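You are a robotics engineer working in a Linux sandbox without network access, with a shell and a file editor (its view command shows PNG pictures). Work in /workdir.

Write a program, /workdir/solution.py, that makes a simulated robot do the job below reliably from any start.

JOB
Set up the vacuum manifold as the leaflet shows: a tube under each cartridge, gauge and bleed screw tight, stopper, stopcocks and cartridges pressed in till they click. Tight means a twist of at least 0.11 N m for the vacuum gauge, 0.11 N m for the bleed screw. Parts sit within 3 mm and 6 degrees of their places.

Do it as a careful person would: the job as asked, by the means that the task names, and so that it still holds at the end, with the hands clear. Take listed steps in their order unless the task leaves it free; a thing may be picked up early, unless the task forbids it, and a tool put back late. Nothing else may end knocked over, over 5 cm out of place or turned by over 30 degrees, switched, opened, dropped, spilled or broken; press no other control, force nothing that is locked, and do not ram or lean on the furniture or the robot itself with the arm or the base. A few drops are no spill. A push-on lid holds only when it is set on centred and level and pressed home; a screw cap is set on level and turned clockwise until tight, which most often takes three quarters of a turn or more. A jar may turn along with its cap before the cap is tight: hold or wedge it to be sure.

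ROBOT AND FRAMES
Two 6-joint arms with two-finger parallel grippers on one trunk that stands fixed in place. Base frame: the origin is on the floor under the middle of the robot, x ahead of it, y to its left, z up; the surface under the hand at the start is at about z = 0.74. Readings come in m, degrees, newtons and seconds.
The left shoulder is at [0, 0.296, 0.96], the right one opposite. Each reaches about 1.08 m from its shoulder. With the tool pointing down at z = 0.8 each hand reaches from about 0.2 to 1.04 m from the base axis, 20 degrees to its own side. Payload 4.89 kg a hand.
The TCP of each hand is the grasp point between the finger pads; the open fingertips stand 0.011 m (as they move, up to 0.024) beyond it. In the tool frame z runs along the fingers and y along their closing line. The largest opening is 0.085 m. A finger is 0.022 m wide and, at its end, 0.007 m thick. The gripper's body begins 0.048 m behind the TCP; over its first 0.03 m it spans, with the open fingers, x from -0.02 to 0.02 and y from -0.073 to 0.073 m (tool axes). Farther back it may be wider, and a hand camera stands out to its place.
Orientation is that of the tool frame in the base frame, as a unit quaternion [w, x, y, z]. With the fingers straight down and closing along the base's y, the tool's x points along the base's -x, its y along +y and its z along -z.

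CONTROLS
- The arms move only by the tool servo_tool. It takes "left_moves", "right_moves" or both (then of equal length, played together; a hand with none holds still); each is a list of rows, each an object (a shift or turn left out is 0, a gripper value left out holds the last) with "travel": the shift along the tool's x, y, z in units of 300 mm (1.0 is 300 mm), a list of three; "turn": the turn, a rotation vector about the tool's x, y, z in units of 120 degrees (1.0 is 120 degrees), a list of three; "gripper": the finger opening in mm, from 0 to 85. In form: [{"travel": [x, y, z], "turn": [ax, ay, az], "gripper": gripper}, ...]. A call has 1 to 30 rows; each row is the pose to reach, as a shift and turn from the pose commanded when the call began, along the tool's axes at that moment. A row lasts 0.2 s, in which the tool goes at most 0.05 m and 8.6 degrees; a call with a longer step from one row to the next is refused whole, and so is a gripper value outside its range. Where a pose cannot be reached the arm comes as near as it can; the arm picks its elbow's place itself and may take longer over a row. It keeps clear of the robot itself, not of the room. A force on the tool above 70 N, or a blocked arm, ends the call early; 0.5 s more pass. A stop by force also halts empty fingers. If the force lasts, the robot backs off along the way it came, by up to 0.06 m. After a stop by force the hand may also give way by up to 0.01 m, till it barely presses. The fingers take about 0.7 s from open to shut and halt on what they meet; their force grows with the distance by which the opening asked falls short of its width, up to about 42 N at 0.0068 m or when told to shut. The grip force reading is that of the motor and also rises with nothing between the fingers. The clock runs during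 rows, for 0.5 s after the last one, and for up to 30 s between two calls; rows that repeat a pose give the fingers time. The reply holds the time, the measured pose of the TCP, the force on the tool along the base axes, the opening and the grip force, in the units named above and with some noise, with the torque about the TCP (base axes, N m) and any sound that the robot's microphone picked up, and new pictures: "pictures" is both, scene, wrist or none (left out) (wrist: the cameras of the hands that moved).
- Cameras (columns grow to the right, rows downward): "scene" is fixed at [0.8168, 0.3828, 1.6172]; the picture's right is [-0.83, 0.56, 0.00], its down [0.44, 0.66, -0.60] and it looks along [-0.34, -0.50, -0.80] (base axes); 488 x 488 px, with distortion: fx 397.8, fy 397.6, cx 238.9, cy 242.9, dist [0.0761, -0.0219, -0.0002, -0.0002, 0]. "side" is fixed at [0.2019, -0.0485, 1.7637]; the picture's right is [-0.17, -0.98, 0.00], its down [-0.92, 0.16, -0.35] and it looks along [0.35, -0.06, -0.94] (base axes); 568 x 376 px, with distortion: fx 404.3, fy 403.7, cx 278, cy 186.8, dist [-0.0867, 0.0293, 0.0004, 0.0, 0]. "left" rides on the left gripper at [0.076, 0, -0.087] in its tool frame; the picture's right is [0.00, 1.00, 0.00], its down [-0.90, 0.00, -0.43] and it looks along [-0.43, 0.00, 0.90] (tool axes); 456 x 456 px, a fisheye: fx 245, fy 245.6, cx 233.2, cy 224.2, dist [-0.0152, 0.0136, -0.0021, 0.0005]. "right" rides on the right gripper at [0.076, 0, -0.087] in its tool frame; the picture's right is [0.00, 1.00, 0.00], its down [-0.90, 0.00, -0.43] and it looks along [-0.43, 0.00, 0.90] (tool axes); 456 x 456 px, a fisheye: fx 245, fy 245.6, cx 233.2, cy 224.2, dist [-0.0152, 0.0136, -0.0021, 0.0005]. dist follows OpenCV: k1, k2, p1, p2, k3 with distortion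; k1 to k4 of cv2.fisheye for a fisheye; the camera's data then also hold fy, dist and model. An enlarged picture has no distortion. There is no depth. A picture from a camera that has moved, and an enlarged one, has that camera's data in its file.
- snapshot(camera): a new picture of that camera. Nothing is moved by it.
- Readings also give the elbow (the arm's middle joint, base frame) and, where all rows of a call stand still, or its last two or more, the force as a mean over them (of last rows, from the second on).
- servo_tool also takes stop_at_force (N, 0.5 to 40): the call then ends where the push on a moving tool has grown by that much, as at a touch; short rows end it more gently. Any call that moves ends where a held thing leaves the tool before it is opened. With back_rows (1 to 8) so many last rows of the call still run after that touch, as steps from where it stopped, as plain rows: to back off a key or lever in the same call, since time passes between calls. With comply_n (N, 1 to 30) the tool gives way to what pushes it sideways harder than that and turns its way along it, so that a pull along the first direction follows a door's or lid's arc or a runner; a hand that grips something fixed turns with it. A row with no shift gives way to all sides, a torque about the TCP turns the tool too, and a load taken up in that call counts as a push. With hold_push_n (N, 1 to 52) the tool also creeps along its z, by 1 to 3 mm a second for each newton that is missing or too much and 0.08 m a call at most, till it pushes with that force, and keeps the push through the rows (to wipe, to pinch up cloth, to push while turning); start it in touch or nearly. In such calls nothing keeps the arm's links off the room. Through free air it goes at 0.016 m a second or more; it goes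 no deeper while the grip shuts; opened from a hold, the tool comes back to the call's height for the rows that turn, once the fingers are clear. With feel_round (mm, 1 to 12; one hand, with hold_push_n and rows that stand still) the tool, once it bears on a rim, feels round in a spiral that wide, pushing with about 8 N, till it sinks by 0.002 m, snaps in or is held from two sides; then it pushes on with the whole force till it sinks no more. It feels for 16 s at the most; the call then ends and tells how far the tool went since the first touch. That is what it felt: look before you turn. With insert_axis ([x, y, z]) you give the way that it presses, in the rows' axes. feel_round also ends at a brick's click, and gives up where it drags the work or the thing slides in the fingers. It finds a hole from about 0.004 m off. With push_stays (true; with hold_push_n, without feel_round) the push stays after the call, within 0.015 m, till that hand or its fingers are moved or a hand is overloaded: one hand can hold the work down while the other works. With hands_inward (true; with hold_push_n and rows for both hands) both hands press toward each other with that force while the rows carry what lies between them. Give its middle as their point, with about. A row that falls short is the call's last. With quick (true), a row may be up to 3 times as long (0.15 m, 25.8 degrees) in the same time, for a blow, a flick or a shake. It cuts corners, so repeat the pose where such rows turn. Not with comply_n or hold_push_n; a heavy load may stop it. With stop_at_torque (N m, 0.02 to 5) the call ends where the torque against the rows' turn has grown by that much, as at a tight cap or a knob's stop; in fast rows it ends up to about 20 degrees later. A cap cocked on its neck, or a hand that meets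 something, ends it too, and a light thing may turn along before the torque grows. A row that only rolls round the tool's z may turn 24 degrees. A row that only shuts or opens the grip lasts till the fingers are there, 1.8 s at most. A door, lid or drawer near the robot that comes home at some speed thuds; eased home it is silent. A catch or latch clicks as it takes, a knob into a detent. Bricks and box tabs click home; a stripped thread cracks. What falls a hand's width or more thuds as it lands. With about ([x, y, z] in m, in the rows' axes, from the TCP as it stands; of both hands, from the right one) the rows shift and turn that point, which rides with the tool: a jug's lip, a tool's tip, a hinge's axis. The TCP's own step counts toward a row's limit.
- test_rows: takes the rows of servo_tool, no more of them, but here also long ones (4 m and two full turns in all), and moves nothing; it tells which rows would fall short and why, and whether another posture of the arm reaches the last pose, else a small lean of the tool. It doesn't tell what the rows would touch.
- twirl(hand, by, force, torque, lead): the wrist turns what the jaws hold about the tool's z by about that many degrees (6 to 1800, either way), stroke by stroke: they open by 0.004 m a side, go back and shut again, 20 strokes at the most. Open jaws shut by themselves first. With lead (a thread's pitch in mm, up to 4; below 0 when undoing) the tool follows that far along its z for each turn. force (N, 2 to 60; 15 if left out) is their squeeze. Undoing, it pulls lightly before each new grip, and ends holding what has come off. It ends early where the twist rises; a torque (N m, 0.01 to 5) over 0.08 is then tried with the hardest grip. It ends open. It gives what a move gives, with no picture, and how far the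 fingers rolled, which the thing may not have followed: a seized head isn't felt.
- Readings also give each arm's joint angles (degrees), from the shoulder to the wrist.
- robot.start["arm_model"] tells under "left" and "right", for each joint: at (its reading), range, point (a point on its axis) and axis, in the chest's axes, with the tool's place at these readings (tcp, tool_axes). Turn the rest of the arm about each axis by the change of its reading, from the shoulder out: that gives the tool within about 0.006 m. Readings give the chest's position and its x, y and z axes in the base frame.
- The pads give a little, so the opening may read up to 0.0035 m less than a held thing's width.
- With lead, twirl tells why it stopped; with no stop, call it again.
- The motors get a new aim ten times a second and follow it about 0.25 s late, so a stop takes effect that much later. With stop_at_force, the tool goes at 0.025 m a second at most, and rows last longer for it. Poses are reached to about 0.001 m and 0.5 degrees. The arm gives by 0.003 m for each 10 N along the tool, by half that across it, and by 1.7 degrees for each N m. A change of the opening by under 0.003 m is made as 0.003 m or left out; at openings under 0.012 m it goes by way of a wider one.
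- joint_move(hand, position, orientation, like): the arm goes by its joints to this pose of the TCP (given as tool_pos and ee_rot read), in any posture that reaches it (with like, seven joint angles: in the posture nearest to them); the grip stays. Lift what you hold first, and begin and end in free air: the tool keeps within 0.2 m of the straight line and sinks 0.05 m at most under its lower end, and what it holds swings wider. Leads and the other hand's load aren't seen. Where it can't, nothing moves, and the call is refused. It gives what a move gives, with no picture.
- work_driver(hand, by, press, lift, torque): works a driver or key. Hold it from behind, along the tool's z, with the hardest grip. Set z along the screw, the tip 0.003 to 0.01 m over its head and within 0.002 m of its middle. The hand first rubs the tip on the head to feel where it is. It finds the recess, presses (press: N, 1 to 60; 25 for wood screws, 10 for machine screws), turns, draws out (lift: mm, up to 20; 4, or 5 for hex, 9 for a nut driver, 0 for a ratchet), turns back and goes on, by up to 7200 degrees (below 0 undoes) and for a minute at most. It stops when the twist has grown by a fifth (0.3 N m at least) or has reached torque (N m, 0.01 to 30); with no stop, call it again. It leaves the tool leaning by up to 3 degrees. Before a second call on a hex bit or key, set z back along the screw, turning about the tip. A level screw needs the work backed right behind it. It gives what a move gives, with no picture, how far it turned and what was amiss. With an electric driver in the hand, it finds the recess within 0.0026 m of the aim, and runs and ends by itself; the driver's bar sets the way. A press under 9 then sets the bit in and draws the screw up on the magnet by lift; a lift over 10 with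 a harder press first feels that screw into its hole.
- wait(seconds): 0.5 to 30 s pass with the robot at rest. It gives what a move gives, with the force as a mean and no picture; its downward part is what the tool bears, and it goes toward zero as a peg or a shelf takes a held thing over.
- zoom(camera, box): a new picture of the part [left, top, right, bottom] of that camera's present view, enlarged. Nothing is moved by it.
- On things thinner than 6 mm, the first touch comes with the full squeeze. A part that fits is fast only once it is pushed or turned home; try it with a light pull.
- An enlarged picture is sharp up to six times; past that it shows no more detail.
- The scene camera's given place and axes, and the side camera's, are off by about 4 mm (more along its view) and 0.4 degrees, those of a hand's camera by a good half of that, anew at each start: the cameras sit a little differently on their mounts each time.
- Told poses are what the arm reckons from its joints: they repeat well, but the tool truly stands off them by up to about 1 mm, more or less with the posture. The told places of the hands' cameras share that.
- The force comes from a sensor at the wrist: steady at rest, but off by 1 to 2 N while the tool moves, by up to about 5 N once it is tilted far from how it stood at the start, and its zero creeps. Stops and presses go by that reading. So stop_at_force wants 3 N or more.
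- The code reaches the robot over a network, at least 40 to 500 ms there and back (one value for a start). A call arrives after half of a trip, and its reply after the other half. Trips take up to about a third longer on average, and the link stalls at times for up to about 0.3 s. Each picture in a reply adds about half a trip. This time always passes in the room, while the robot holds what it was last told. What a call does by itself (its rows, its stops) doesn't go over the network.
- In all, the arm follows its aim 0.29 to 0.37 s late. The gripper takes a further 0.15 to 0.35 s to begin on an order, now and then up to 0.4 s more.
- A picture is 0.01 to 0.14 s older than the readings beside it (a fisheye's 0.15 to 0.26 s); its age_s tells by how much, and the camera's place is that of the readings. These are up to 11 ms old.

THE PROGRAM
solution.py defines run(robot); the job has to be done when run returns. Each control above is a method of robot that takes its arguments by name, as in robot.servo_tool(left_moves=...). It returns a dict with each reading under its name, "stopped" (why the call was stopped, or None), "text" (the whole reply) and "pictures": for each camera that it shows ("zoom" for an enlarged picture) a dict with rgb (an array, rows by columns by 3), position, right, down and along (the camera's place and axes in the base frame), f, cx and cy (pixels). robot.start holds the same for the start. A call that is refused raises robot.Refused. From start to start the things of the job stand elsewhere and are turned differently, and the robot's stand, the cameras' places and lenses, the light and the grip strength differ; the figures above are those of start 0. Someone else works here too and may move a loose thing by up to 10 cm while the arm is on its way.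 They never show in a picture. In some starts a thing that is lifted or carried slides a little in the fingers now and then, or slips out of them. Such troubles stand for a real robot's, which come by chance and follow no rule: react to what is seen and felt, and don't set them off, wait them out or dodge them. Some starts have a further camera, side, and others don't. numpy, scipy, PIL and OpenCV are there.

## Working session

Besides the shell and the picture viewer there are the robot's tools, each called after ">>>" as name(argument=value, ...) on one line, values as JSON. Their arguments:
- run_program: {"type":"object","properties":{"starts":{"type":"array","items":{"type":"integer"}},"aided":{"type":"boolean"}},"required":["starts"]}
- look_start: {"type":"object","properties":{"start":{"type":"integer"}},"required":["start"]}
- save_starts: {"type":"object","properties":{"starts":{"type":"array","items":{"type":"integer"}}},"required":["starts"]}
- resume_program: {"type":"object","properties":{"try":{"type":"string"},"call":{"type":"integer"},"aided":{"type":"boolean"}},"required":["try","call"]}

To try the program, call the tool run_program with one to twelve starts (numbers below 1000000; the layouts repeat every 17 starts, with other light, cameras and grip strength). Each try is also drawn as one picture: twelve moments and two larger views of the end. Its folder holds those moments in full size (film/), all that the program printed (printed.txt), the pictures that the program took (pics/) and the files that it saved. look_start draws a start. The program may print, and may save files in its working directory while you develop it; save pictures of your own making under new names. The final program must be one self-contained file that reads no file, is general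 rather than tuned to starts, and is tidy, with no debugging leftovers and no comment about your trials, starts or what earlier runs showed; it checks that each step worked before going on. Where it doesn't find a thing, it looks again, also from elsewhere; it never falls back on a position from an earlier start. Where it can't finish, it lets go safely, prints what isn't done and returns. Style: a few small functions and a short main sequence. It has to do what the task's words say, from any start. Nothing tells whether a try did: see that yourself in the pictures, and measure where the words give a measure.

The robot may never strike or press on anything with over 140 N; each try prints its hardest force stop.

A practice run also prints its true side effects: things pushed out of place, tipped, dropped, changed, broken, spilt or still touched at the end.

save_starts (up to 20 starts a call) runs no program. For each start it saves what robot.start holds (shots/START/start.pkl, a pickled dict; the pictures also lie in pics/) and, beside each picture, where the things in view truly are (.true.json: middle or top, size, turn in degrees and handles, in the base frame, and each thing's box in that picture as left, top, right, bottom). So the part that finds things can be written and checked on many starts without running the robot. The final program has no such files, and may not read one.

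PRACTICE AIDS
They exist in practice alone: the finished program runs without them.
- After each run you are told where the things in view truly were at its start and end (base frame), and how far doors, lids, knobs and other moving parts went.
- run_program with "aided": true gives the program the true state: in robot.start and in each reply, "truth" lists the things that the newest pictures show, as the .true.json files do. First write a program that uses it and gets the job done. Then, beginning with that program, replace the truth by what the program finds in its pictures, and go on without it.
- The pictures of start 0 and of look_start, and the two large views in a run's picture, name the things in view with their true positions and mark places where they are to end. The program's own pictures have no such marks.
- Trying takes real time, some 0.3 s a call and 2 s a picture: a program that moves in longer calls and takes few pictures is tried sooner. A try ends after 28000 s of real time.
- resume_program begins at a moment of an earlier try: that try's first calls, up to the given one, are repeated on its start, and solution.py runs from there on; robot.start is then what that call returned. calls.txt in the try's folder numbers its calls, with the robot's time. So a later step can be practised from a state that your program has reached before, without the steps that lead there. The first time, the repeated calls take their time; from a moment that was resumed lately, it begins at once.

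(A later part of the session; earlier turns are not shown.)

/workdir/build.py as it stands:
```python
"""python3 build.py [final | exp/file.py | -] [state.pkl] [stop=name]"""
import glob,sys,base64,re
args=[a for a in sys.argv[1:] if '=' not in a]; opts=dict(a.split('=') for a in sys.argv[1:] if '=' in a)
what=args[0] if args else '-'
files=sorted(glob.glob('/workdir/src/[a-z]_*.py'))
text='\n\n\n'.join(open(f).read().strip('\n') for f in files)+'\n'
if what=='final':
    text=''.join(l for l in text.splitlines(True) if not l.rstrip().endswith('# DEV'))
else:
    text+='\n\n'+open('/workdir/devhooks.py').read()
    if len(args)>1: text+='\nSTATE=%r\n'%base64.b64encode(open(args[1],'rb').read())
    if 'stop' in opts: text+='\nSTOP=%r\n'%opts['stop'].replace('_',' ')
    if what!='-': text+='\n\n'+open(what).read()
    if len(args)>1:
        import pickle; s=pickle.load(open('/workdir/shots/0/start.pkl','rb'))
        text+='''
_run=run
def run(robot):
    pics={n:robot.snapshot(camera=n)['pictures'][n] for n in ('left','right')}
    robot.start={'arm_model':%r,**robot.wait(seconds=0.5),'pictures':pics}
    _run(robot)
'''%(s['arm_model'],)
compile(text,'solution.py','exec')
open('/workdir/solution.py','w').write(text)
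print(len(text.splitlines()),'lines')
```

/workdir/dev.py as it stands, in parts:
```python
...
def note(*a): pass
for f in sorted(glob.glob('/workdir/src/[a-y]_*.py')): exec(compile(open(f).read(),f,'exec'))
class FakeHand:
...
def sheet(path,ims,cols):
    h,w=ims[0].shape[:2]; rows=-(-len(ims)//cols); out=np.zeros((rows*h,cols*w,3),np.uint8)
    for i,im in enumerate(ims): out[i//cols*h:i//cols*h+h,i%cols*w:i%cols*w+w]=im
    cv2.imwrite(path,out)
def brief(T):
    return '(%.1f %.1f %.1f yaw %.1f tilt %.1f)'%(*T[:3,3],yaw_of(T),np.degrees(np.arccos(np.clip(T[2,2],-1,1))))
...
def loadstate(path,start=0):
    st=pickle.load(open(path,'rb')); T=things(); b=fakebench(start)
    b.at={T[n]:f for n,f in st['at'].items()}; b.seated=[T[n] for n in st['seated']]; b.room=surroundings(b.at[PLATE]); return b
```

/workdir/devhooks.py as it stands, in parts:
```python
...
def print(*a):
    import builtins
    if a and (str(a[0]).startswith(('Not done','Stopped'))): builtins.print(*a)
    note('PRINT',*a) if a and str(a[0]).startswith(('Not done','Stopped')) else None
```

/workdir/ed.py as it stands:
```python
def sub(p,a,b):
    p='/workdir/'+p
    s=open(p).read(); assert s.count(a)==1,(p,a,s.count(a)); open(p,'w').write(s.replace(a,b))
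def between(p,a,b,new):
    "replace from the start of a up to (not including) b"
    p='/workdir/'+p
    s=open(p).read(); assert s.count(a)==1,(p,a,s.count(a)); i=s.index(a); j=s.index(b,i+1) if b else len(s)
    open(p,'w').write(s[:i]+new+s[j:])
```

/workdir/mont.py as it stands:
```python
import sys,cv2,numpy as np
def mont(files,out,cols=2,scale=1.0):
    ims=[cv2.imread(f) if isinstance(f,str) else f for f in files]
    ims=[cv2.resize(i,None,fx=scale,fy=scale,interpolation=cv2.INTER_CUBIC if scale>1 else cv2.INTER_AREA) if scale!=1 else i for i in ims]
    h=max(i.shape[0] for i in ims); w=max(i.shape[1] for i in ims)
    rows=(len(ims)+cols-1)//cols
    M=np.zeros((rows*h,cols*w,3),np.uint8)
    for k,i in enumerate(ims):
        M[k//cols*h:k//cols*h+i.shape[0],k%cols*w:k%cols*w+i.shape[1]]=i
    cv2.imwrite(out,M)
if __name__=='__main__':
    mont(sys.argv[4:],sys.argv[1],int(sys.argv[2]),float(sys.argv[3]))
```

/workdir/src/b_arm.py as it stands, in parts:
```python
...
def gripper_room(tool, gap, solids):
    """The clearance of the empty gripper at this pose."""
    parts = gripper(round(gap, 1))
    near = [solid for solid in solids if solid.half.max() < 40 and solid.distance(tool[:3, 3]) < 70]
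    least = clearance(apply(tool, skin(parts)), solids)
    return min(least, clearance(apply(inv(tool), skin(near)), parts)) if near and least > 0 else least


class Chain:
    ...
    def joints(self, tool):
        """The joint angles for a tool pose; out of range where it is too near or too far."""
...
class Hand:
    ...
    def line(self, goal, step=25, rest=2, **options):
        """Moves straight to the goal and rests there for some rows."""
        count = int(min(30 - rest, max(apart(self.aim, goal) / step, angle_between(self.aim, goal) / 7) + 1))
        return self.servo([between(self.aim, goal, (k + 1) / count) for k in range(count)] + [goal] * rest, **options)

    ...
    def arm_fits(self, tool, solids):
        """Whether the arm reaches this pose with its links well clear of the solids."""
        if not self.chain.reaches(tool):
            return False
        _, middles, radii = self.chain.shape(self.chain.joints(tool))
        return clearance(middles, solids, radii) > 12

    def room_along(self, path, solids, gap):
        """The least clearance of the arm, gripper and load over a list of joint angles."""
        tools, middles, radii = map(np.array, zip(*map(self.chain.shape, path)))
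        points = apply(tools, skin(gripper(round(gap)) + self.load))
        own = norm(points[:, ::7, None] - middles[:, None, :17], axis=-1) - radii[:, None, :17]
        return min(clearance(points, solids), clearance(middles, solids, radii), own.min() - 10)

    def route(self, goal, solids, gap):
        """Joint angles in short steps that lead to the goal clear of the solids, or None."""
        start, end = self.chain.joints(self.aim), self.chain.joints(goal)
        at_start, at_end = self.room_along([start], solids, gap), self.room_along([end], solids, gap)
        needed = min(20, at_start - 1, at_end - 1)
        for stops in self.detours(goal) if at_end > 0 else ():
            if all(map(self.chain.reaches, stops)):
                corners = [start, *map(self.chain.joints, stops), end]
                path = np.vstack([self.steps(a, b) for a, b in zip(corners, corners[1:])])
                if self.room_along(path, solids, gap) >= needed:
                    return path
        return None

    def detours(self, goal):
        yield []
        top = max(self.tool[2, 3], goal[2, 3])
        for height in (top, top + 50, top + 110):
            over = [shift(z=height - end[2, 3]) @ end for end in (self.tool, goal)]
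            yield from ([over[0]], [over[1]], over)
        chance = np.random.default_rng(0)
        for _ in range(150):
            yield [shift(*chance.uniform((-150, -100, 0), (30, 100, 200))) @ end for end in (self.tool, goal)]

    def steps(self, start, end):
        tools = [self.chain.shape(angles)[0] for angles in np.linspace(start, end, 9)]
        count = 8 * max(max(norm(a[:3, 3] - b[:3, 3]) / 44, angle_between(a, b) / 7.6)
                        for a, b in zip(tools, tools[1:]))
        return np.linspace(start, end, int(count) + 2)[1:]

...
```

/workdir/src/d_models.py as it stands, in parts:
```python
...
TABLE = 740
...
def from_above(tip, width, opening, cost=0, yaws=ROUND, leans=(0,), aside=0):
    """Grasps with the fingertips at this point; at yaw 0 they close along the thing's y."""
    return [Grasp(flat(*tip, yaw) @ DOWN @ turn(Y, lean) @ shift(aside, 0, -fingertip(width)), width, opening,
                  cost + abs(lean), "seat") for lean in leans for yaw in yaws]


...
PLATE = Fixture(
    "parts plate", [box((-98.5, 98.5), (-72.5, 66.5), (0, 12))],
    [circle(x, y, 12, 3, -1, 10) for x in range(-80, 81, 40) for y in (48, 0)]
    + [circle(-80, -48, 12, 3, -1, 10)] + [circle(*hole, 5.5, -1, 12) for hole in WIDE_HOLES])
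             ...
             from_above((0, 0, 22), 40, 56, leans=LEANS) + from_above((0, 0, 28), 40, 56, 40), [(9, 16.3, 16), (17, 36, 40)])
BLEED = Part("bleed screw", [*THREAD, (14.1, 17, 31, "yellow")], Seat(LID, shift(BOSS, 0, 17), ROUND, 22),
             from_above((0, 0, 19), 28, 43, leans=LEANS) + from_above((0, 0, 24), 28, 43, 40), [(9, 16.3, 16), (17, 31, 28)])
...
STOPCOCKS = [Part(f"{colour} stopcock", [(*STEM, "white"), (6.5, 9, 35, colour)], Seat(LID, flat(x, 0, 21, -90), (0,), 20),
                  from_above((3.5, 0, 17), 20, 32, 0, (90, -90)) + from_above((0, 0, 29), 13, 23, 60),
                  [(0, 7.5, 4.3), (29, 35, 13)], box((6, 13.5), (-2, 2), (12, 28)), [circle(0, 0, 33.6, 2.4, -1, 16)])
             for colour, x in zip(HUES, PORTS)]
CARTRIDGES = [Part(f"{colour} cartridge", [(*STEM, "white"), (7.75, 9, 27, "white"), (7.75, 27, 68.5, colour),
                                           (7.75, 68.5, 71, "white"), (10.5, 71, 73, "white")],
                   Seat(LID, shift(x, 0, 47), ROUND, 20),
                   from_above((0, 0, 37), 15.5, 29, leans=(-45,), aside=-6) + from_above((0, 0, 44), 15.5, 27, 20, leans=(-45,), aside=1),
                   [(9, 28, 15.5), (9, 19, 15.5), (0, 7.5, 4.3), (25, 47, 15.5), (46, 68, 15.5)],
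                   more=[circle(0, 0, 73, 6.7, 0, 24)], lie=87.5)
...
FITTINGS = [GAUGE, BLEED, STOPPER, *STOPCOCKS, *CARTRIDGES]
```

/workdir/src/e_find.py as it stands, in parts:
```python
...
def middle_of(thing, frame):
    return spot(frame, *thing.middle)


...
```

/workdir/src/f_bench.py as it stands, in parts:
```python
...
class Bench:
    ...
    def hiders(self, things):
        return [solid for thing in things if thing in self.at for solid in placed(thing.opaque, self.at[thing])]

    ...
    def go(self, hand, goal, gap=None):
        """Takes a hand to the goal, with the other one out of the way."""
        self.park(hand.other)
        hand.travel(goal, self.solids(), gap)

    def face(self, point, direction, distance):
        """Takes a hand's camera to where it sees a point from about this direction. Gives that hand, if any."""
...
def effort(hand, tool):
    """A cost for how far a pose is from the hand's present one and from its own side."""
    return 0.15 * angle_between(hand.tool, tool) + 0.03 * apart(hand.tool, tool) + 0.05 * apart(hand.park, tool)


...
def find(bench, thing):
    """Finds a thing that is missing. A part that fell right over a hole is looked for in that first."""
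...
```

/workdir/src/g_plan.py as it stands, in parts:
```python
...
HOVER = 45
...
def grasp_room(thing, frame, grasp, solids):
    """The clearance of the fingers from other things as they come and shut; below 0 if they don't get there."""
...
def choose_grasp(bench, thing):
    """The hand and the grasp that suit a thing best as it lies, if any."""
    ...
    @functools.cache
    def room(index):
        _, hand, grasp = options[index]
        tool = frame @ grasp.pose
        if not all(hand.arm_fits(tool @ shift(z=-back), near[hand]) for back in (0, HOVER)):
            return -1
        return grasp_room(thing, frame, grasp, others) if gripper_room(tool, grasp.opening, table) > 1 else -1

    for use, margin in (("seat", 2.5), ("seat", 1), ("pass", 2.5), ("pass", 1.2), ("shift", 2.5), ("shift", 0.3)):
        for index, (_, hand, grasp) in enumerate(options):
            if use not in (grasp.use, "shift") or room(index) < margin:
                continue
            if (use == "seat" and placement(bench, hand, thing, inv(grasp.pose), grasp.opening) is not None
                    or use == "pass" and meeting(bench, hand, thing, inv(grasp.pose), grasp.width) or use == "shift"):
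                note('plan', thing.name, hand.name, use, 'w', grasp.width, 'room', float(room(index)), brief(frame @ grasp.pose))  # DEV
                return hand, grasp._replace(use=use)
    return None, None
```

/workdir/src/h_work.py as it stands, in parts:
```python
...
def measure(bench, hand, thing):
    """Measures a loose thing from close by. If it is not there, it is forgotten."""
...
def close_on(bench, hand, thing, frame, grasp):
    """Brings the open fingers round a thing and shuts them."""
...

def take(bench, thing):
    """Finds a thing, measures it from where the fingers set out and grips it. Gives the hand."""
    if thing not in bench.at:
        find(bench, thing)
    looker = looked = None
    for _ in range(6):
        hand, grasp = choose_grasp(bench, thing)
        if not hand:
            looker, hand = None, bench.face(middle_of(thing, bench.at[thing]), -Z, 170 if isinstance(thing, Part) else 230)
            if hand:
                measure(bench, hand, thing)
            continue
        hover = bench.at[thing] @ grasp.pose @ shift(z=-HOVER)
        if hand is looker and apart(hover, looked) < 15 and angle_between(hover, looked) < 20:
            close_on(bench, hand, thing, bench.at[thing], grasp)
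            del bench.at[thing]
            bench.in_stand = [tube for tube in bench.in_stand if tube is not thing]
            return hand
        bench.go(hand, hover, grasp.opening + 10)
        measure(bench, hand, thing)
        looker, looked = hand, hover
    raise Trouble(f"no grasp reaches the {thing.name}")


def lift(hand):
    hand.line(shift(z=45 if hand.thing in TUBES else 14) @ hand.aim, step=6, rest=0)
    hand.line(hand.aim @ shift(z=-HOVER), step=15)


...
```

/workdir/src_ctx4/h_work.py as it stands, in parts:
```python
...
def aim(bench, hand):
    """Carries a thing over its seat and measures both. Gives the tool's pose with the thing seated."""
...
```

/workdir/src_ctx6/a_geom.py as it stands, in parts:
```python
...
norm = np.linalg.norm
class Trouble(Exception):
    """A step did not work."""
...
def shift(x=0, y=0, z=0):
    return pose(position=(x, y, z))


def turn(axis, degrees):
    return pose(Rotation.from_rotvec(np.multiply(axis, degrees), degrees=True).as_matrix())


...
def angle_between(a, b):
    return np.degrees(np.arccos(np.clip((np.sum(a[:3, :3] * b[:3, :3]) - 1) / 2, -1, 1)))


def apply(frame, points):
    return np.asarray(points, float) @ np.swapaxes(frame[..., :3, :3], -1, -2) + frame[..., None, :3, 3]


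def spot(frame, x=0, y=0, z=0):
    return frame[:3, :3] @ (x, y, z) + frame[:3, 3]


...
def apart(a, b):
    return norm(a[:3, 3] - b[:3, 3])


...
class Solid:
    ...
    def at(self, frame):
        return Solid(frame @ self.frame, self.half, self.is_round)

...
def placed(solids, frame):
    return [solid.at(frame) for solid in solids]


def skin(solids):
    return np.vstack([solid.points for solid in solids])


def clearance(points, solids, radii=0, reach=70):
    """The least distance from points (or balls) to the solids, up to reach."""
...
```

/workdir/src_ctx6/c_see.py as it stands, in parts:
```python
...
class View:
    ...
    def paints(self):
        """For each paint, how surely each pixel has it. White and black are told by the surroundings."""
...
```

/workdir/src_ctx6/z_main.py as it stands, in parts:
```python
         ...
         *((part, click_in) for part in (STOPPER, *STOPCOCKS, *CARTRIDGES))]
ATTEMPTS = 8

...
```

```bash
cd /workdir && python3 - <<'EOF'
from ed import *
B='src/b_arm.py'
between(B,'        needed = min(20, at_start - 1, at_end - 1)','    def detours(','''        best, most = None, min(6, at_start - 1, at_end - 1)
        for stops in self.detours(goal) if at_end > 0 else ():
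            if all(map(self.chain.reaches, stops)):
                corners = [start, *map(self.chain.joints, stops), end]
                path = np.vstack([self.steps(a, b) for a, b in zip(corners, corners[1:])])
                room = self.room_along(path, solids, gap)
                if room >= most:
                    best, most = path, room
                if room >= min(20, at_start - 1, at_end - 1):
                    break
        return best

''')
G='src/g_plan.py'
sub(G,'''        return grasp_room(thing, frame, grasp, others) if gripper_room(tool, grasp.opening, table) > 1 else -1
''','''        least = grasp_room(thing, frame, grasp, others) if gripper_room(tool, grasp.opening, table) > 1 else -1
        hover = hand.chain.joints(tool @ shift(z=-HOVER))
        return least if least > 0 and hand.room_along([hover], bench.solids(), grasp.opening + 10) > 2 else -1
''')
sub(G,'("shift", 2.5), ("shift", 0.3)):','("shift", 2.5), ("shift", 1.2)):')
open('/workdir/'+G,'a').write('''

def choose_drag(bench, part):
    """A hand, its pose with the shut fingertips on a part and a move that slides that to a freer place, if any."""
    frame, solids = bench.at[part], bench.solids(without=part)
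    points, things = apply(frame, skin(part.solids)), solids[1 + len(bench.room):]
    body = max(placed(part.solids, frame), key=lambda solid: solid.half.prod())
    top = shift(*body.frame[:2, 3], points[:, 2].max() - 2)
    heading = np.degrees(np.arctan2(frame[1, 2], frame[0, 2]))

    def freedom(move):
        return min(clearance(points + move, things), 22) + min(clearance(points + move, bench.room, reach=150) / 5, 30)

    tight = min(clearance(points, solids[1:]), 1)
    moves = [(freedom(move) - length / 20 - 6 * abs(np.sin(np.radians(angle))), move) for angle in range(0, 360, 30)
             for length in (25, 50, 80, 110) for move in [spot(turn(Z, heading + angle), length)]
             if clearance(points + np.linspace(0, move, 12)[:, None], solids[1:]) > max(tight - 2, -4)]
    pokes = from_above((0, 0, 0), 0, 0) + from_above((0, 0, 0), 0, 0, leans=(20, 40), aside=11)
    tools = sorted(((poke.cost + effort(hand, top @ poke.pose), hand, top @ poke.pose) for hand in bench.hands
                    for poke in pokes), key=lambda item: item[0])
    for gain, move in sorted(moves, key=lambda item: -item[0])[:10]:
        for _, hand, tool in tools if gain > freedom(0) else ():
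            way = [tool @ shift(z=-HOVER)] + [shift(*move * share) @ tool for share in (0, 0.25, 0.5, 0.75, 1)]
            if all(hand.arm_fits(step, solids) and gripper_room(step, 0, solids[1:]) > 2 for step in way):
                note('drag', part.name, hand.name, brief(tool), move)  # DEV
                return hand, tool, move
    return None
''')
H='src/h_work.py'
between(H,'def take(bench, thing):','def lift(','''def drag(bench, part, hand, tool, move):
    """Slides a part along the table under the shut fingertips."""
    bench.go(hand, tool @ shift(z=-HOVER), 0)
    hand.line(shift(z=12) @ tool)
    hand.line(shift(z=-8) @ tool, step=1.5, stop_at_force=4)
    hand.line(shift(*move) @ hand.aim, step=5, hold_push_n=5, insert_axis=(-hand.aim[2, :3]).tolist())
    bench.at[part] = shift(*(hand.tool - tool)[:2, 3]) @ bench.at[part]
    hand.line(shift(z=15) @ hand.aim @ shift(z=-HOVER), step=10)
    bench.misses.clear()


def take(bench, thing):
    """Finds a thing, measures it from where the fingers set out and grips it. Gives the hand."""
    if thing not in bench.at:
        find(bench, thing)
    looker = looked = None
    for _ in range(7):
        hand, grasp = choose_grasp(bench, thing)
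        middle = middle_of(thing, bench.at[thing])
        hemmed_in = not hand or sum(norm(miss[:3, 3] - middle) < 60 for miss in bench.misses) > 1
        plan = hemmed_in and looker and isinstance(thing, Part) and choose_drag(bench, thing)
        if plan:
            drag(bench, thing, *plan)
            looker = None
        elif not hand:
            looker = bench.face(middle, -Z, 170 if isinstance(thing, Part) else 230)
            if looker:
                looked = looker.tool
                measure(bench, looker, thing)
        else:
            goal = bench.at[thing] @ grasp.pose
            hover = goal @ shift(z=-HOVER)
            if hand is looker and apart(hover, looked) < 15 and angle_between(hover, looked) < 20:
                close_on(bench, hand, thing, bench.at[thing], grasp)
                del bench.at[thing]
                bench.in_stand = [tube for tube in bench.in_stand if tube is not thing]
                return hand
            try:
                bench.go(hand, hover, grasp.opening + 10)
            except Trouble:
                bench.misses.append(goal)
                raise
            measure(bench, hand, thing)
            looker, looked = hand, hover
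    raise Trouble(f"no grasp reaches the {thing.name}")


''')
sub('src/z_main.py','ATTEMPTS = 8','ATTEMPTS = 12')
EOF
cat > t_plan.py <<'EOF'
from dev import *
import sys,time
def note(*a): print(*[('%.2f'%x if isinstance(x,float) else x) for x in a])
import dev; dev.note=note
T=things()
for S,n in ((3,'green cartridge'),(3,'blue stopcock'),(7,'green cartridge'),(2,'stopper'),(2,'red stopcock'),(5,'purple stopcock'),(0,'green stopcock'),(3,'bleed screw'),(6,'purple cartridge')):
    b=loadstate(f'runs/023_start{S}/state_{n.replace(" ","_")}.pkl',S)
    c=T[n]
    t=time.time(); h,g=choose_grasp(b,c); t1=time.time(); choose_drag(b,c); print('   ',S,n,brief(b.at[c]),'%.1fs %.1fs'%(t1-t,time.time()-t1))
EOF
python3 t_plan.py
```

```text
drag green cartridge right (862.6 -362.9 785.4 yaw -75.0 tilt 160.0) [ -19.75 -108.21    0.  ]
    3 green cartridge (846.0 -315.9 747.9 yaw -70.4 tilt 87.9) 8.2s 0.7s
    3 blue stopcock (862.4 -267.1 746.5 yaw -26.6 tilt 90.0) 1.6s 0.1s
plan green cartridge right shift w 73 room 1.97 (697.9 -394.5 757.9 yaw -98.1 tilt 176.5)
drag green cartridge right (708.7 -389.3 784.8 yaw -165.0 tilt 160.0) [-46.39 -18.65   0.  ]
    7 green cartridge (663.5 -382.1 745.6 yaw -8.7 tilt 86.5) 4.0s 0.7s
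drag stopper right (763.1 -438.3 775.1 yaw 180.0 tilt 180.0) [ 46.94 -17.21   0.  ]
    2 stopper (779.0 -444.1 746.6 yaw 159.6 tilt 90.0) 1.1s 0.2s
plan red stopcock right pass w 4.30 room 19.82 (891.0 -144.9 767.3 yaw -119.5 tilt 168.0)
drag red stopcock right (882.3 -171.4 777.3 yaw -90.0 tilt 160.0) [-55.87  94.75   0.  ]
    2 red stopcock (893.1 -150.1 746.6 yaw -29.5 tilt 90.0) 0.5s 0.4s
plan purple stopcock right pass w 4.30 room 3.10 (747.9 -381.2 769.8 yaw 96.7 tilt 164.9)
drag purple stopcock right (745.4 -361.8 777.3 yaw -90.0 tilt 160.0) [  5.84 -49.66   0.  ]
    5 purple stopcock (747.9 -381.6 746.7 yaw -173.2 tilt 90.1) 0.5s 0.9s
plan green stopcock right pass w 4.30 room 11.42 (731.3 -422.2 767.2 yaw 133.9 tilt 168.0)
drag green stopcock right (744.3 -445.1 777.2 yaw -135.0 tilt 160.0) [-76.84  22.25   0.  ]
    0 green stopcock (730.5 -427.8 746.5 yaw 43.8 tilt 90.0) 0.2s 0.2s
plan bleed screw right seat w 28 room 51.39 (688.7 -489.0 780.0 yaw -153.9 tilt 154.9)
drag bleed screw right (692.7 -492.6 798.5 yaw -135.0 tilt 140.0) [-68.44  86.11   0.  ]
    3 bleed screw (693.4 -504.7 741.1 yaw 120.8 tilt 22.4) 0.3s 0.3s
plan purple cartridge right pass w 15.50 room 18.72 (755.9 -418.6 768.5 yaw 153.3 tilt 162.2)
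drag purple cartridge right (780.7 -433.3 786.7 yaw -135.0 tilt 160.0) [-109.81   -6.4     0.  ]
    6 purple cartridge (739.5 -410.4 748.3 yaw -26.9 tilt 87.2) 0.4s 0.3s
```

```bash
cd /workdir && cat > plan_map.py <<'EOF'
"plan view of a state: python3 plan_map.py run state start"
from dev import *
ims=[]
for a in sys.argv[1:]:
    run,st=a.split(':'); b=loadstate(f'runs/{run}/state_{st}.pkl',int(run.split('start')[1]))
    c=b.at[PLATE][:3,3]; K=1.3; im=np.full((640,560,3),235,np.uint8)
    px=lambda p: np.int32(np.column_stack([-(p[:,1]-c[1])*K+250,-(p[:,0]-c[0])*K+260])*8)
    col={'red':(0,0,255),'yellow':(0,200,230),'green':(0,160,0),'blue':(255,0,0),'purple':(160,0,160),'black':(0,0,0),'white':(170,170,170),'steel':(90,90,90)}
    for s in b.room:
        p=s.points; p=p[p[:,2]<TABLE+30]
        if len(p): cv2.polylines(im,[cv2.convexHull(px(p))],True,(0,0,0),1,cv2.LINE_AA,3)
    for t,f in b.at.items():
        for i,s in enumerate(placed(t.solids,f)):
            if isinstance(t,Part): cv2.fillConvexPoly(im,cv2.convexHull(px(s.points)),col[t.paints[i]],cv2.LINE_AA,3)
            else: cv2.polylines(im,[cv2.convexHull(px(s.points))],True,(120,60,0),1,cv2.LINE_AA,3)
    cv2.putText(im,a,(5,630),0,0.5,(0,0,0)); ims.append(im)
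sheet('v/a.png',ims,min(3,len(ims)))
EOF
python3 plan_map.py 023_start3:blue_stopcock 023_start2:stopper 023_start7:green_cartridge
```

```text
(no output)
```

View /workdir/v/a.png

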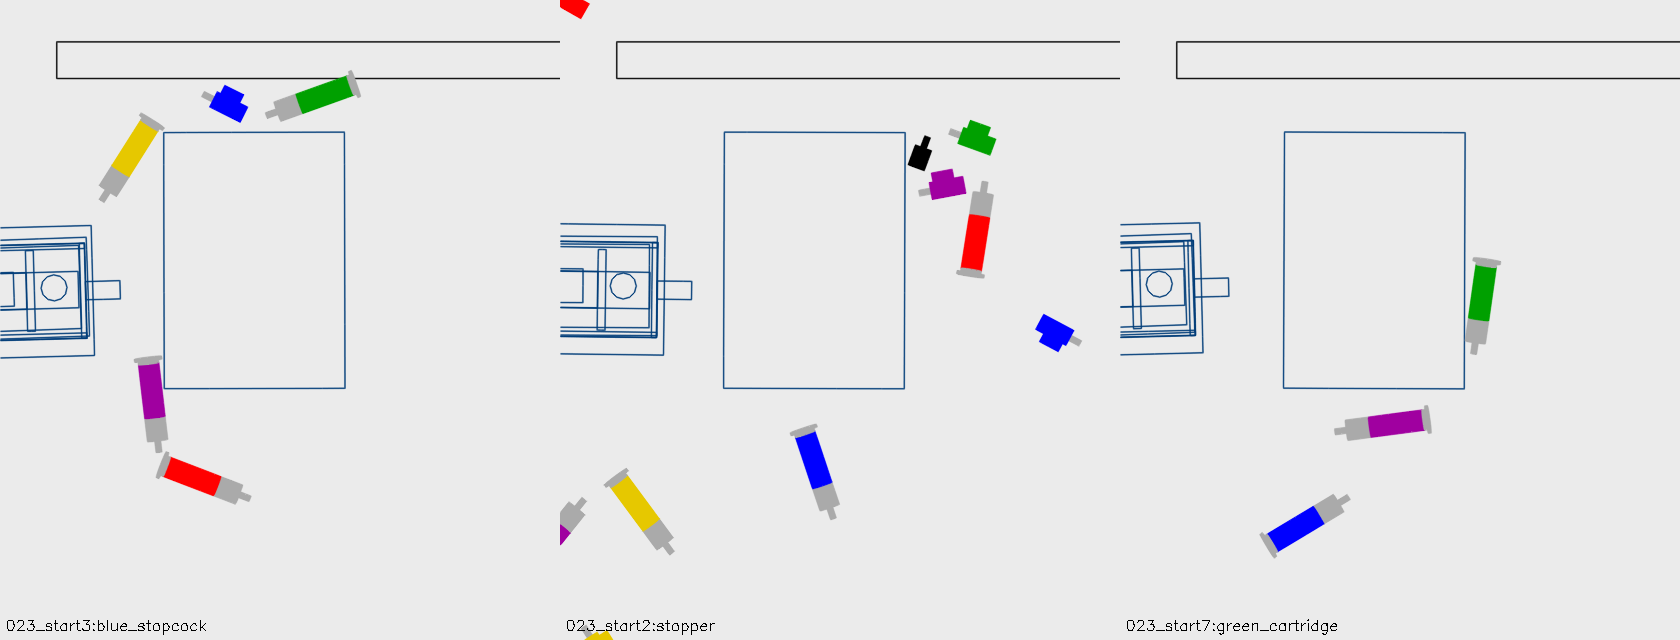

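```bash
cd /workdir && python3 - <<'EOF'
from ed import *
G='src/g_plan.py'
between(G,'def choose_drag(bench, part):',None,'''def choose_drag(bench, part):
    """A hand, its pose with the shut fingertips on a part and a move that slides that to a freer place, if any."""
    frame, solids = bench.at[part], bench.solids(without=part)
    points, things = apply(frame, skin(part.solids)), solids[1 + len(bench.room):]
    fixed = bench.room + bench.hiders(thing for thing in bench.at if thing not in FITTINGS)
    body = max(placed(part.solids, frame), key=lambda solid: solid.half.prod())
    top = shift(*body.frame[:2, 3], points[:, 2].max() - 2)
    heading = np.degrees(np.arctan2(frame[1, 2], frame[0, 2]))

    def freedom(move):
        return min(clearance(points + move, things), 22) + clearance(points + move, bench.room, reach=150) / 5

    moves = []
    for angle, length in itertools.product(range(0, 360, 15), (25, 50, 80, 110)):
        move = spot(turn(Z, heading + angle), length)
        swept = points + np.linspace(0, move, 12)[:, None]
        if clearance(swept, fixed) > max(min(clearance(points, fixed), 1) - 2, -6) and freedom(move) > freedom(0) + 5:
            brush = min(clearance(swept, things), 0)
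            moves.append((freedom(move) + brush - length / 20 - 6 * abs(np.sin(np.radians(angle))), move))
    pokes = from_above((0, 0, 0), 0, 0) + from_above((0, 0, 0), 0, 0, leans=(20, 40), aside=11)
    tools = sorted(((poke.cost + effort(hand, top @ poke.pose), hand, top @ poke.pose) for hand in bench.hands
                    for poke in pokes), key=lambda item: item[0])
    for (_, move), (_, hand, tool) in itertools.product(sorted(moves, key=lambda item: -item[0])[:10], tools):
        way = [tool @ shift(z=-HOVER)] + [shift(*move * share) @ tool for share in (0, 0.25, 0.5, 0.75, 1)]
        if gripper_room(tool, 0, solids[1:]) > 1 and all(
                hand.arm_fits(step, solids) and gripper_room(step, 0, fixed) > 1.5 for step in way):
            note('drag', part.name, hand.name, brief(tool), move)  # DEV
            return hand, tool, move
    return None
''')
EOF
python3 t_plan.py; python3 build.py -
```

```text
drag green cartridge right (862.6 -362.9 785.4 yaw -75.0 tilt 160.0) [ -19.75 -108.21    0.  ]
    3 green cartridge (846.0 -315.9 747.9 yaw -70.4 tilt 87.9) 8.5s 0.7s
drag blue stopcock right (852.5 -286.8 774.9 yaw 180.0 tilt 180.0) [ -6.59 109.8    0.  ]
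    3 blue stopcock (862.4 -267.1 746.5 yaw -26.6 tilt 90.0) 1.7s 0.2s
plan green cartridge right shift w 73 room 1.97 (697.9 -394.5 757.9 yaw -98.1 tilt 176.5)
drag green cartridge right (708.7 -389.3 784.8 yaw -165.0 tilt 160.0) [-46.39 -18.65   0.  ]
    7 green cartridge (663.5 -382.1 745.6 yaw -8.7 tilt 86.5) 4.1s 0.9s
drag stopper right (762.0 -440.1 777.4 yaw -120.0 tilt 160.0) [-63.3  -89.96   0.  ]
    2 stopper (779.0 -444.1 746.6 yaw 159.6 tilt 90.0) 1.0s 0.7s
plan red stopcock right pass w 4.30 room 19.82 (891.0 -144.9 767.3 yaw -119.5 tilt 168.0)
drag red stopcock right (882.3 -169.3 775.0 yaw -105.0 tilt 180.0) [-29.45 105.99   0.  ]
    2 red stopcock (893.1 -150.1 746.6 yaw -29.5 tilt 90.0) 0.4s 0.6s
plan purple stopcock right pass w 4.30 room 3.10 (747.9 -381.2 769.8 yaw 96.7 tilt 164.9)
drag purple stopcock right (745.4 -361.8 777.3 yaw -90.0 tilt 160.0) [  5.84 -49.66   0.  ]
    5 purple stopcock (747.9 -381.6 746.7 yaw -173.2 tilt 90.1) 0.5s 0.9s
plan green stopcock right pass w 4.30 room 11.42 (731.3 -422.2 767.2 yaw 133.9 tilt 168.0)
drag green stopcock right (744.3 -445.1 777.2 yaw -135.0 tilt 160.0) [-109.98    2.2     0.  ]
    0 green stopcock (730.5 -427.8 746.5 yaw 43.8 tilt 90.0) 0.2s 0.5s
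plan bleed screw right seat w 28 room 51.39 (688.7 -489.0 780.0 yaw -153.9 tilt 154.9)
drag bleed screw right (692.7 -492.6 798.5 yaw -135.0 tilt 140.0) [-68.44  86.11   0.  ]
    3 bleed screw (693.4 -504.7 741.1 yaw 120.8 tilt 22.4) 0.3s 0.8s
plan purple cartridge right pass w 15.50 room 18.72 (755.9 -418.6 768.5 yaw 153.3 tilt 162.2)
drag purple cartridge right (780.7 -433.3 786.7 yaw -135.0 tilt 160.0) [-109.81   -6.4     0.  ]
    6 purple cartridge (739.5 -410.4 748.3 yaw -26.9 tilt 87.2) 0.4s 0.6s
1736 lines
```

```bash
cd /workdir && sed -i 's/freedom(move) + brush - length/freedom(move) + 3 * brush - length/' src/g_plan.py && python3 build.py - stop=tube_2
```

```text
1738 lines
```

>>> run_program(starts=[6,3])

```text
start 6: the program ran to its end; ended at 200 s after 79 calls; force stops 0; side effects: none; picture: runs/026_start6/film.png
truly, at the start (base frame, m): manifold tank middle [0.665, -0.05, 0.788], turned -90.0 degrees; collection rack middle [0.78, -0.03, 0.778], turned -90.0 degrees; manifold lid middle [0.463, 0.008, 0.755], turned 96.0 degrees; collection tube middle [0.673, 0.168, 0.781], turned -94.0 degrees; collection tube middle [0.711, 0.165, 0.781], turned -94.0 degrees; collection tube middle [0.749, 0.162, 0.781], turned -94.0 degrees; collection tube middle [0.787, 0.159, 0.781], turned -94.0 degrees; collection tube middle [0.825, 0.156, 0.781], turned -94.0 degrees; red stopcock middle [0.912, 0.017, 0.745], turned -110.0 degrees; red cartridge middle [0.551, -0.369, 0.749], turned -28.0 degrees; yellow stopcock middle [0.652, -0.464, 0.745], turned 178.0 degrees; yellow cartridge middle [0.765, -0.39, 0.749], turned -96.0 degrees; green stopcock middle [0.795, -0.343, 0.745], turned 170.0 degrees; green cartridge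 middle [0.565, 0.018, 0.749], turned 121.0 degrees; blue stopcock middle [0.71, -0.442, 0.745], turned 45.0 degrees; blue cartridge middle [0.762, -0.191, 0.749], turned 31.0 degrees
truly, at the end (base frame, m): manifold tank middle [0.665, -0.05, 0.788], turned -90.0 degrees; collection rack middle [0.665, -0.041, 0.787], turned -90.0 degrees; manifold lid middle [0.463, 0.008, 0.755], turned 96.0 degrees; collection tube middle [0.673, 0.168, 0.781], turned -95.0 degrees; collection tube middle [0.711, 0.165, 0.781], turned -95.0 degrees; collection tube middle [0.749, 0.162, 0.781], turned -95.0 degrees; collection tube middle [0.787, 0.159, 0.781], turned -94.0 degrees; collection tube middle [0.666, 0.029, 0.791], turned 0.0 degrees; red stopcock middle [0.912, 0.017, 0.745], turned -110.0 degrees; red cartridge middle [0.551, -0.369, 0.749], turned -28.0 degrees; yellow stopcock middle [0.652, -0.464, 0.745], turned 178.0 degrees; yellow cartridge middle [0.765, -0.39, 0.749], turned -96.0 degrees; green stopcock middle [0.795, -0.343, 0.745], turned 170.0 degrees; green cartridge middle [0.565, 0.018, 0.749], turned 121.0 degrees; blue stopcock middle [0.71, -0.442, 0.745], turned 45.0 degrees; blue cartridge middle [0.762, -0.191, 0.749], turned 31.0 degrees
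Stopped: dev stop
Not done: tube 2, tube 3, tube 4, tube 5, lid, gauge, bleed screw, stopper, red stopcock, yellow stopcock, green stopcock, blue stopcock, purple stopcock, red cartridge, yellow cartridge, green cartridge, blue cartridge, purple cartridge

start 3: the program ran to its end; ended at 207 s after 76 calls; force stops 0; side effects: none; picture: runs/026_start3/film.png
truly, at the start (base frame, m): manifold tank middle [0.709, -0.042, 0.788], turned -88.0 degrees; collection rack middle [0.816, -0.02, 0.778], turned -88.0 degrees; manifold lid middle [0.593, -0.04, 0.755], turned -90.0 degrees; collection tube middle [0.655, 0.208, 0.781], turned -98.0 degrees; collection tube middle [0.692, 0.203, 0.781], turned -98.0 degrees; collection tube middle [0.73, 0.197, 0.781], turned -98.0 degrees; collection tube middle [0.768, 0.192, 0.781], turned -98.0 degrees; collection tube middle [0.805, 0.186, 0.781], turned -98.0 degrees; red stopcock middle [0.889, -0.085, 0.745], turned -26.0 degrees; red cartridge middle [0.564, -0.268, 0.749], turned -111.0 degrees; yellow stopcock middle [0.789, -0.418, 0.745], turned -42.0 degrees; yellow cartridge middle [0.81, -0.208, 0.749], turned 148.0 degrees; green stopcock middle [0.468, -0.253, 0.745], turned 108.0 degrees; green cartridge middle [0.858, -0.349, 0.749], turned 21.0 degrees; blue stopcock middle [0.856, -0.283, 0.745], turned -29.0 degrees; blue cartridge middle [0.517, -0.059, 0.749], turned -131.0 degrees
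truly, at the end (base frame, m): manifold tank middle [0.709, -0.042, 0.788], turned -88.0 degrees; collection rack middle [0.708, -0.033, 0.787], turned 92.0 degrees; manifold lid middle [0.593, -0.04, 0.755], turned -90.0 degrees; collection tube middle [0.655, 0.208, 0.781], turned -98.0 degrees; collection tube middle [0.692, 0.203, 0.781], turned -98.0 degrees; collection tube middle [0.73, 0.197, 0.781], turned -98.0 degrees; collection tube middle [0.768, 0.192, 0.781], turned -98.0 degrees; collection tube middle [0.706, 0.036, 0.791], turned -14.0 degrees; red stopcock middle [0.889, -0.085, 0.745], turned -26.0 degrees; red cartridge middle [0.564, -0.268, 0.749], turned -111.0 degrees; yellow stopcock middle [0.789, -0.418, 0.745], turned -42.0 degrees; yellow cartridge middle [0.81, -0.208, 0.749], turned 148.0 degrees; green stopcock middle [0.468, -0.253, 0.745], turned 108.0 degrees; green cartridge middle [0.858, -0.349, 0.749], turned 21.0 degrees; blue stopcock middle [0.856, -0.283, 0.745], turned -29.0 degrees; blue cartridge middle [0.517, -0.059, 0.749], turned -131.0 degrees
Stopped: dev stop
Not done: tube 2, tube 3, tube 4, tube 5, lid, gauge, bleed screw, stopper, red stopcock, yellow stopcock, green stopcock, blue stopcock, purple stopcock, red cartridge, yellow cartridge, green cartridge, blue cartridge, purple cartridge
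```

```bash
cd /workdir; T=1 ./lg 026_start6 "===== rack" 45 170 | tail -32; T=1 ./lg 026_start3 "## held rack" 22 170; S=1 N=1 ./lg 026_start3 "" 40 | grep -E "plate|stand"
```

```text
## carrier tank 0.55 (662.5 -40.5 740.4 -90.7 0.0) d[0.4 -1.3 0.4 | -0.0 0.0 -0.5]
44 135.5s l n3 -> (664.2 61.2 926.8 179.3 179.6) gap 5.9 F[ 0.5 -0.4 -1.7] T[0.25 0.1 0.02] 
## held rack 0.80 d[0.2 -0.1 -1.1 | -0.4 0.3 0.1] gap 5.90
47 137.1s l n3 -> (664.2 61.5 919.0 179.3 179.3) gap 5.9 F[ 0.1 0.3 -1.7] T[0.16 0.02 0. ] 
48 138.2s l n2 -> (664.1 59.9 933.7 179.3 177.1) gap 5.9 F[ 0.3 0. -2.2] T[ 0.21 0.07 -0.01] 
49 144.9s l n30 -> (664.0 60.0 918.9 179.4 177.2) gap 5.9 F[ 0.2 0.3 -1.9] T[ 0.1 -0.06 0.08] 
50 146.2s l n3 -> (664.0 56.9 918.2 179.4 177.1) gap 5.9 F[ 0.4 1. -1.8] T[ 0.2 -0.03 0.07] 
51 150.1s l n16 saf=5 -> (664.6 56.9 898.6 179.4 177.2) gap 5.9 F[ 0.2 3.3 -0.1] T[0.2 0.07 0.08] 
## touch rack -4.91
52 151.8s l n5 -> (664.2 61.0 890.3 179.5 179.6) gap 5.9 F[-0.1 0.4 -2.1] T[0.34 0.01 0.03] 
53 154.9s l n12 saf=6 -> (664.0 61.4 833.7 179.7 179.6) gap 5.9 F[ 0.6 4. -0.5] T[0.11 0.05 0.12] 
54 157.0s l n11 saf=5 -> (664.1 61.6 826.8 179.7 179.5) gap 5.9 F[ 0.5 0.6 -1.6] T[0.18 0.01 0.11] STOP 8 force |
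## touch rack 1.14
55 159.4s l n8 hold_push_n=8 insert_axis=[0.004023883307384088, 0.007987768354717716, 0.9999600011599667] -> (664.6 61.6 826.5 179.7 179.5) gap 5.9 F[-0.2 3.9 6. ] T[0.18
56 161.3s l n2 -> (664.6 61.9 826.7 179.7 179.5) gap 26.0 F[-0.2 0.7 0.2] T[-0.09 -0.02 0.01] 
57 163.4s l n7 -> (663.5 61.0 888.2 179.7 179.5) gap 26.0 F[-0.3 0.3 -0.5] T[-0.03 -0.01 -0.01] 
## seated rack 0.74 d[0.9 -0.4 1.1 | 0.1 -0.4 0.5]
## ===== tube 1 call 59 t 163.40
## plan tube 1 left seat w 16 room 22.31 (824.1 155.1 823.2 175.4 180.0)
60 166.2s l n7 -> (823.6 154.2 865.4 175.2 180.0) gap 38.1 F[0.2 0. 0. ] T[-0.01 0.02 0.02] 
62 168.1s l n5 -> (828.5 203.4 880.7 175.2 180.0) gap 38.1 F[-0.1 0.4 -0.3] T[-0.03 0. -0.02] 
## measure tube 1 0.60 (823.9 155.7 744.1 175.4 0.5) was (824.1 155.1 744.0 175.4 0.0)
## plan tube 1 left seat w 16 room 21.12 (823.3 156.1 823.2 175.4 179.5)
64 170.4s l n5 -> (823.3 155.3 867.1 175.2 179.5) gap 27.9 F[-0.1 1. 0.2] T[-0.15 0.02 0. ] 
65 172.7s l n8 saf=8 -> (823.2 155.3 830.3 175.2 179.5) gap 27.9 F[-0.3 0.5 0.3] T[-0.05 0. 0.03] 
66 174.6s l n6 saf=6 -> (823.4 155.1 822.3 175.2 179.3) gap 27.9 F[-0.3 0.3 0.5] T[-0.03 -0.03 -0.03] 
67 176.2s l n2 -> (823.4 155.2 822.4 175.2 179.4) gap 16.1 F[0.2 1.1 0.7] T[ 0.02 0.03 -0.01] 
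68 178.5s l n8 -> (823.1 155.3 867.3 175.2 179.3) gap 16.1 F[ 0.1 -0.2 -0.7] T[0.03 0.04 0. ] 
69 180.2s l n5 -> (822.5 156.4 912.2 175.2 179.3) gap 16.1 F[ 0. 0.2 -0.3] T[-0.03 0.02 0.01] 
70 184.6s l n17 -> (664.2 30.0 927.6 -90.6 179.7) gap 16.1 F[ 0.4 0.6 -0.4] T[-0.09 0.08 0.03] 
## carrier rack 0.84 (664.9 -41.5 749.9 -90.4 0.0) d[2.0 2.0 -0.6 | 0.0 -0.0 -0.2]
## held tube 1 0.53 d[0.0 -0.8 -0.1 | -0.1 0.1 -0.0] gap 16.10
## held rack 0.85 d[-0.6 0.4 0.5 | 0.3 0.2 -0.3] gap 6.00
43 133.1s r n3 -> (711.5 -135.2 923.5 -178.3 179.7) gap 6.0 F[-0.2 0. -1.8] T[-0.17 -0.04 0.02] 
44 134.3s r n2 -> (710.7 -133.6 937.7 -178.3 176.5) gap 6.0 F[-0.3 -0.4 -1.9] T[-0.13 -0.06 0.02] 
45 141.0s r n30 -> (710.7 -133.6 923.1 -178.4 176.7) gap 6.0 F[ 0.1 0. -1.8] T[-0.18 -0.05 -0.01] 
46 142.4s r n3 -> (710.8 -130.2 922.5 -178.4 176.7) gap 6.0 F[ 0.2 -0.7 -2.1] T[-0.06 0.02 0.02] 
47 146.4s r n16 saf=5 -> (711.0 -130.5 902.6 -178.4 176.7) gap 6.0 F[-0.2 0. -1.4] T[-0.07 -0.04 0.02] 
## touch rack -4.96
48 148.2s r n5 -> (711.7 -135.0 895.2 -178.4 179.7) gap 6.0 F[-0.1 0.2 -1.7] T[-0.19 -0.03 0.01] 
49 151.4s r n12 saf=6 -> (711.6 -134.8 837.4 -178.3 179.7) gap 6.0 F[ 0.2 0.1 -1.9] T[-0.15 0.01 0.02] 
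50 154.3s r n11 saf=5 -> (711.7 -135.2 827.0 -178.3 179.6) gap 6.0 F[ 0.4 -0.3 0.1] T[0.01 0.05 0.03] STOP 11 force |
## touch rack -2.71
51 156.6s r n8 hold_push_n=8 insert_axis=[0.004089026811618836, -0.005938586616385302, 0.9999740061865279] -> (711.7 -135.1 826.9 -178.3 179.6) gap 6.0 F[-0.7 -0.7 6.5] T
52 159.1s r n2 -> (711.6 -135.1 827.0 -178.3 179.6) gap 26.0 F[ 0.2 -0.4 0. ] T[0.06 0.01 0.02] 
53 161.2s r n7 -> (711.3 -135.2 888.7 -178.3 179.6) gap 26.0 F[ 0.2 -0.5 -0.7] T[ 0.09 -0.02 -0.01] 
## seated rack 0.81 d[0.5 0.0 -0.9 | 0.3 0.0 -0.2]
## ===== tube 1 call 55 t 161.20
## plan tube 1 left seat w 16 room 17.94 (804.6 186.8 823.2 -173.1 180.0)
56 165.9s r n14 -> (399.7 -340.1 1097.6 -179.8 179.7) gap 26.0 F[ 0.3 -0.2 -0.1] T[0.05 0.05 0.01] 
57 169.9s l n16 -> (804.1 186.8 867.1 -172.9 179.9) gap 38.0 F[-0.3 0.1 0.1] T[-0.02 -0.06 0.01] 
59 172.1s l n5 -> (798.4 236.7 882.4 -172.9 179.8) gap 38.0 F[ 0.3 -0.4 0.1] T[0.06 0.02 0. ] 
## measure tube 1 0.60 (806.1 186.5 743.8 171.9 0.6) was (804.6 186.8 744.0 171.9 0.0)
## plan tube 1 left seat w 16 room 18.49 (805.3 186.3 823.0 -173.1 179.4)
## sight parts plate 0.92 (734.4 -303.6 740.0 0.1 0.0)
## sight parts plate 0.91 (734.9 -303.6 740.0 0.0 0.0)
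## sight tube stand 0.50 (729.6 199.6 740.0 171.7 0.0)
## sight tube stand 0.58 (729.4 197.4 740.0 171.9 0.0)
```

```bash
cd /workdir && cat > exp/skip.py <<'EOF'
STEPS=[(t,f) for t,f in STEPS if t not in (BLEED,STOPCOCKS[2],CARTRIDGES[2])]
EOF
python3 build.py exp/skip.py runs/023_start0/state_red_cartridge.pkl
```

```text
1747 lines
```

>>> resume_program(try="023_start0", call=567)

```text
start 0: the program ran to its end; ended at 1614 s after 159 calls; force stops 0; side effects: none; picture: runs/027_start0/film.png
truly, at the start (base frame, m): manifold tank middle [0.616, -0.025, 0.788], turned -92.0 degrees; collection rack middle [0.723, -0.024, 0.778], turned -91.0 degrees; manifold lid middle [0.498, -0.024, 0.755], turned -87.0 degrees; collection tube middle [0.484, 0.203, 0.781], turned -93.0 degrees; collection tube middle [0.522, 0.201, 0.781], turned -93.0 degrees; collection tube middle [0.56, 0.198, 0.781], turned -93.0 degrees; collection tube middle [0.598, 0.196, 0.781], turned -93.0 degrees; collection tube middle [0.636, 0.194, 0.781], turned -93.0 degrees; red stopcock middle [0.752, -0.328, 0.745], turned -109.0 degrees; red cartridge middle [0.448, -0.382, 0.749], turned -104.0 degrees; yellow stopcock middle [0.408, -0.158, 0.745], turned 19.0 degrees; yellow cartridge middle [0.814, -0.105, 0.749], turned -107.0 degrees; green stopcock middle [0.742, -0.437, 0.745], turned 43.0 degrees; green cartridge middle [0.532, -0.228, 0.749], turned -171.0 degrees; blue stopcock middle [0.576, -0.449, 0.745], turned 83.0 degrees; blue cartridge middle [0.727, -0.219, 0.749], turned 52.0 degrees
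truly, at the end (base frame, m): manifold tank middle [0.616, -0.025, 0.788], turned -92.0 degrees; collection rack middle [0.617, -0.016, 0.787], turned -91.0 degrees; manifold lid middle [0.617, -0.015, 0.846], turned -92.0 degrees; red stopcock middle [0.615, 0.055, 0.87], turned -87.0 degrees; red cartridge middle [0.619, 0.055, 0.915], turned -93.0 degrees; yellow stopcock middle [0.615, 0.027, 0.87], turned -92.0 degrees; yellow cartridge middle [0.618, 0.027, 0.915], turned 88.0 degrees; green stopcock middle [0.768, -0.564, 0.746], turned -33.0 degrees; green cartridge middle [0.532, -0.228, 0.749], turned -171.0 degrees; blue stopcock middle [0.613, -0.029, 0.87], turned -91.0 degrees; blue cartridge middle [0.617, -0.029, 0.915], turned 34.0 degrees; purple stopcock middle [0.613, -0.057, 0.87], turned -91.0 degrees; purple cartridge middle [0.616, -0.057, 0.915], turned -164.0 degrees; port stopper middle [0.615, -0.085, 0.865], turned -179.0 degrees; vacuum gauge middle [0.62, 0.104, 0.866], turned -3.0 degrees; bleed screw middle [0.423, -0.266, 0.755], turned -132.0 degrees
Not done: nothing
```

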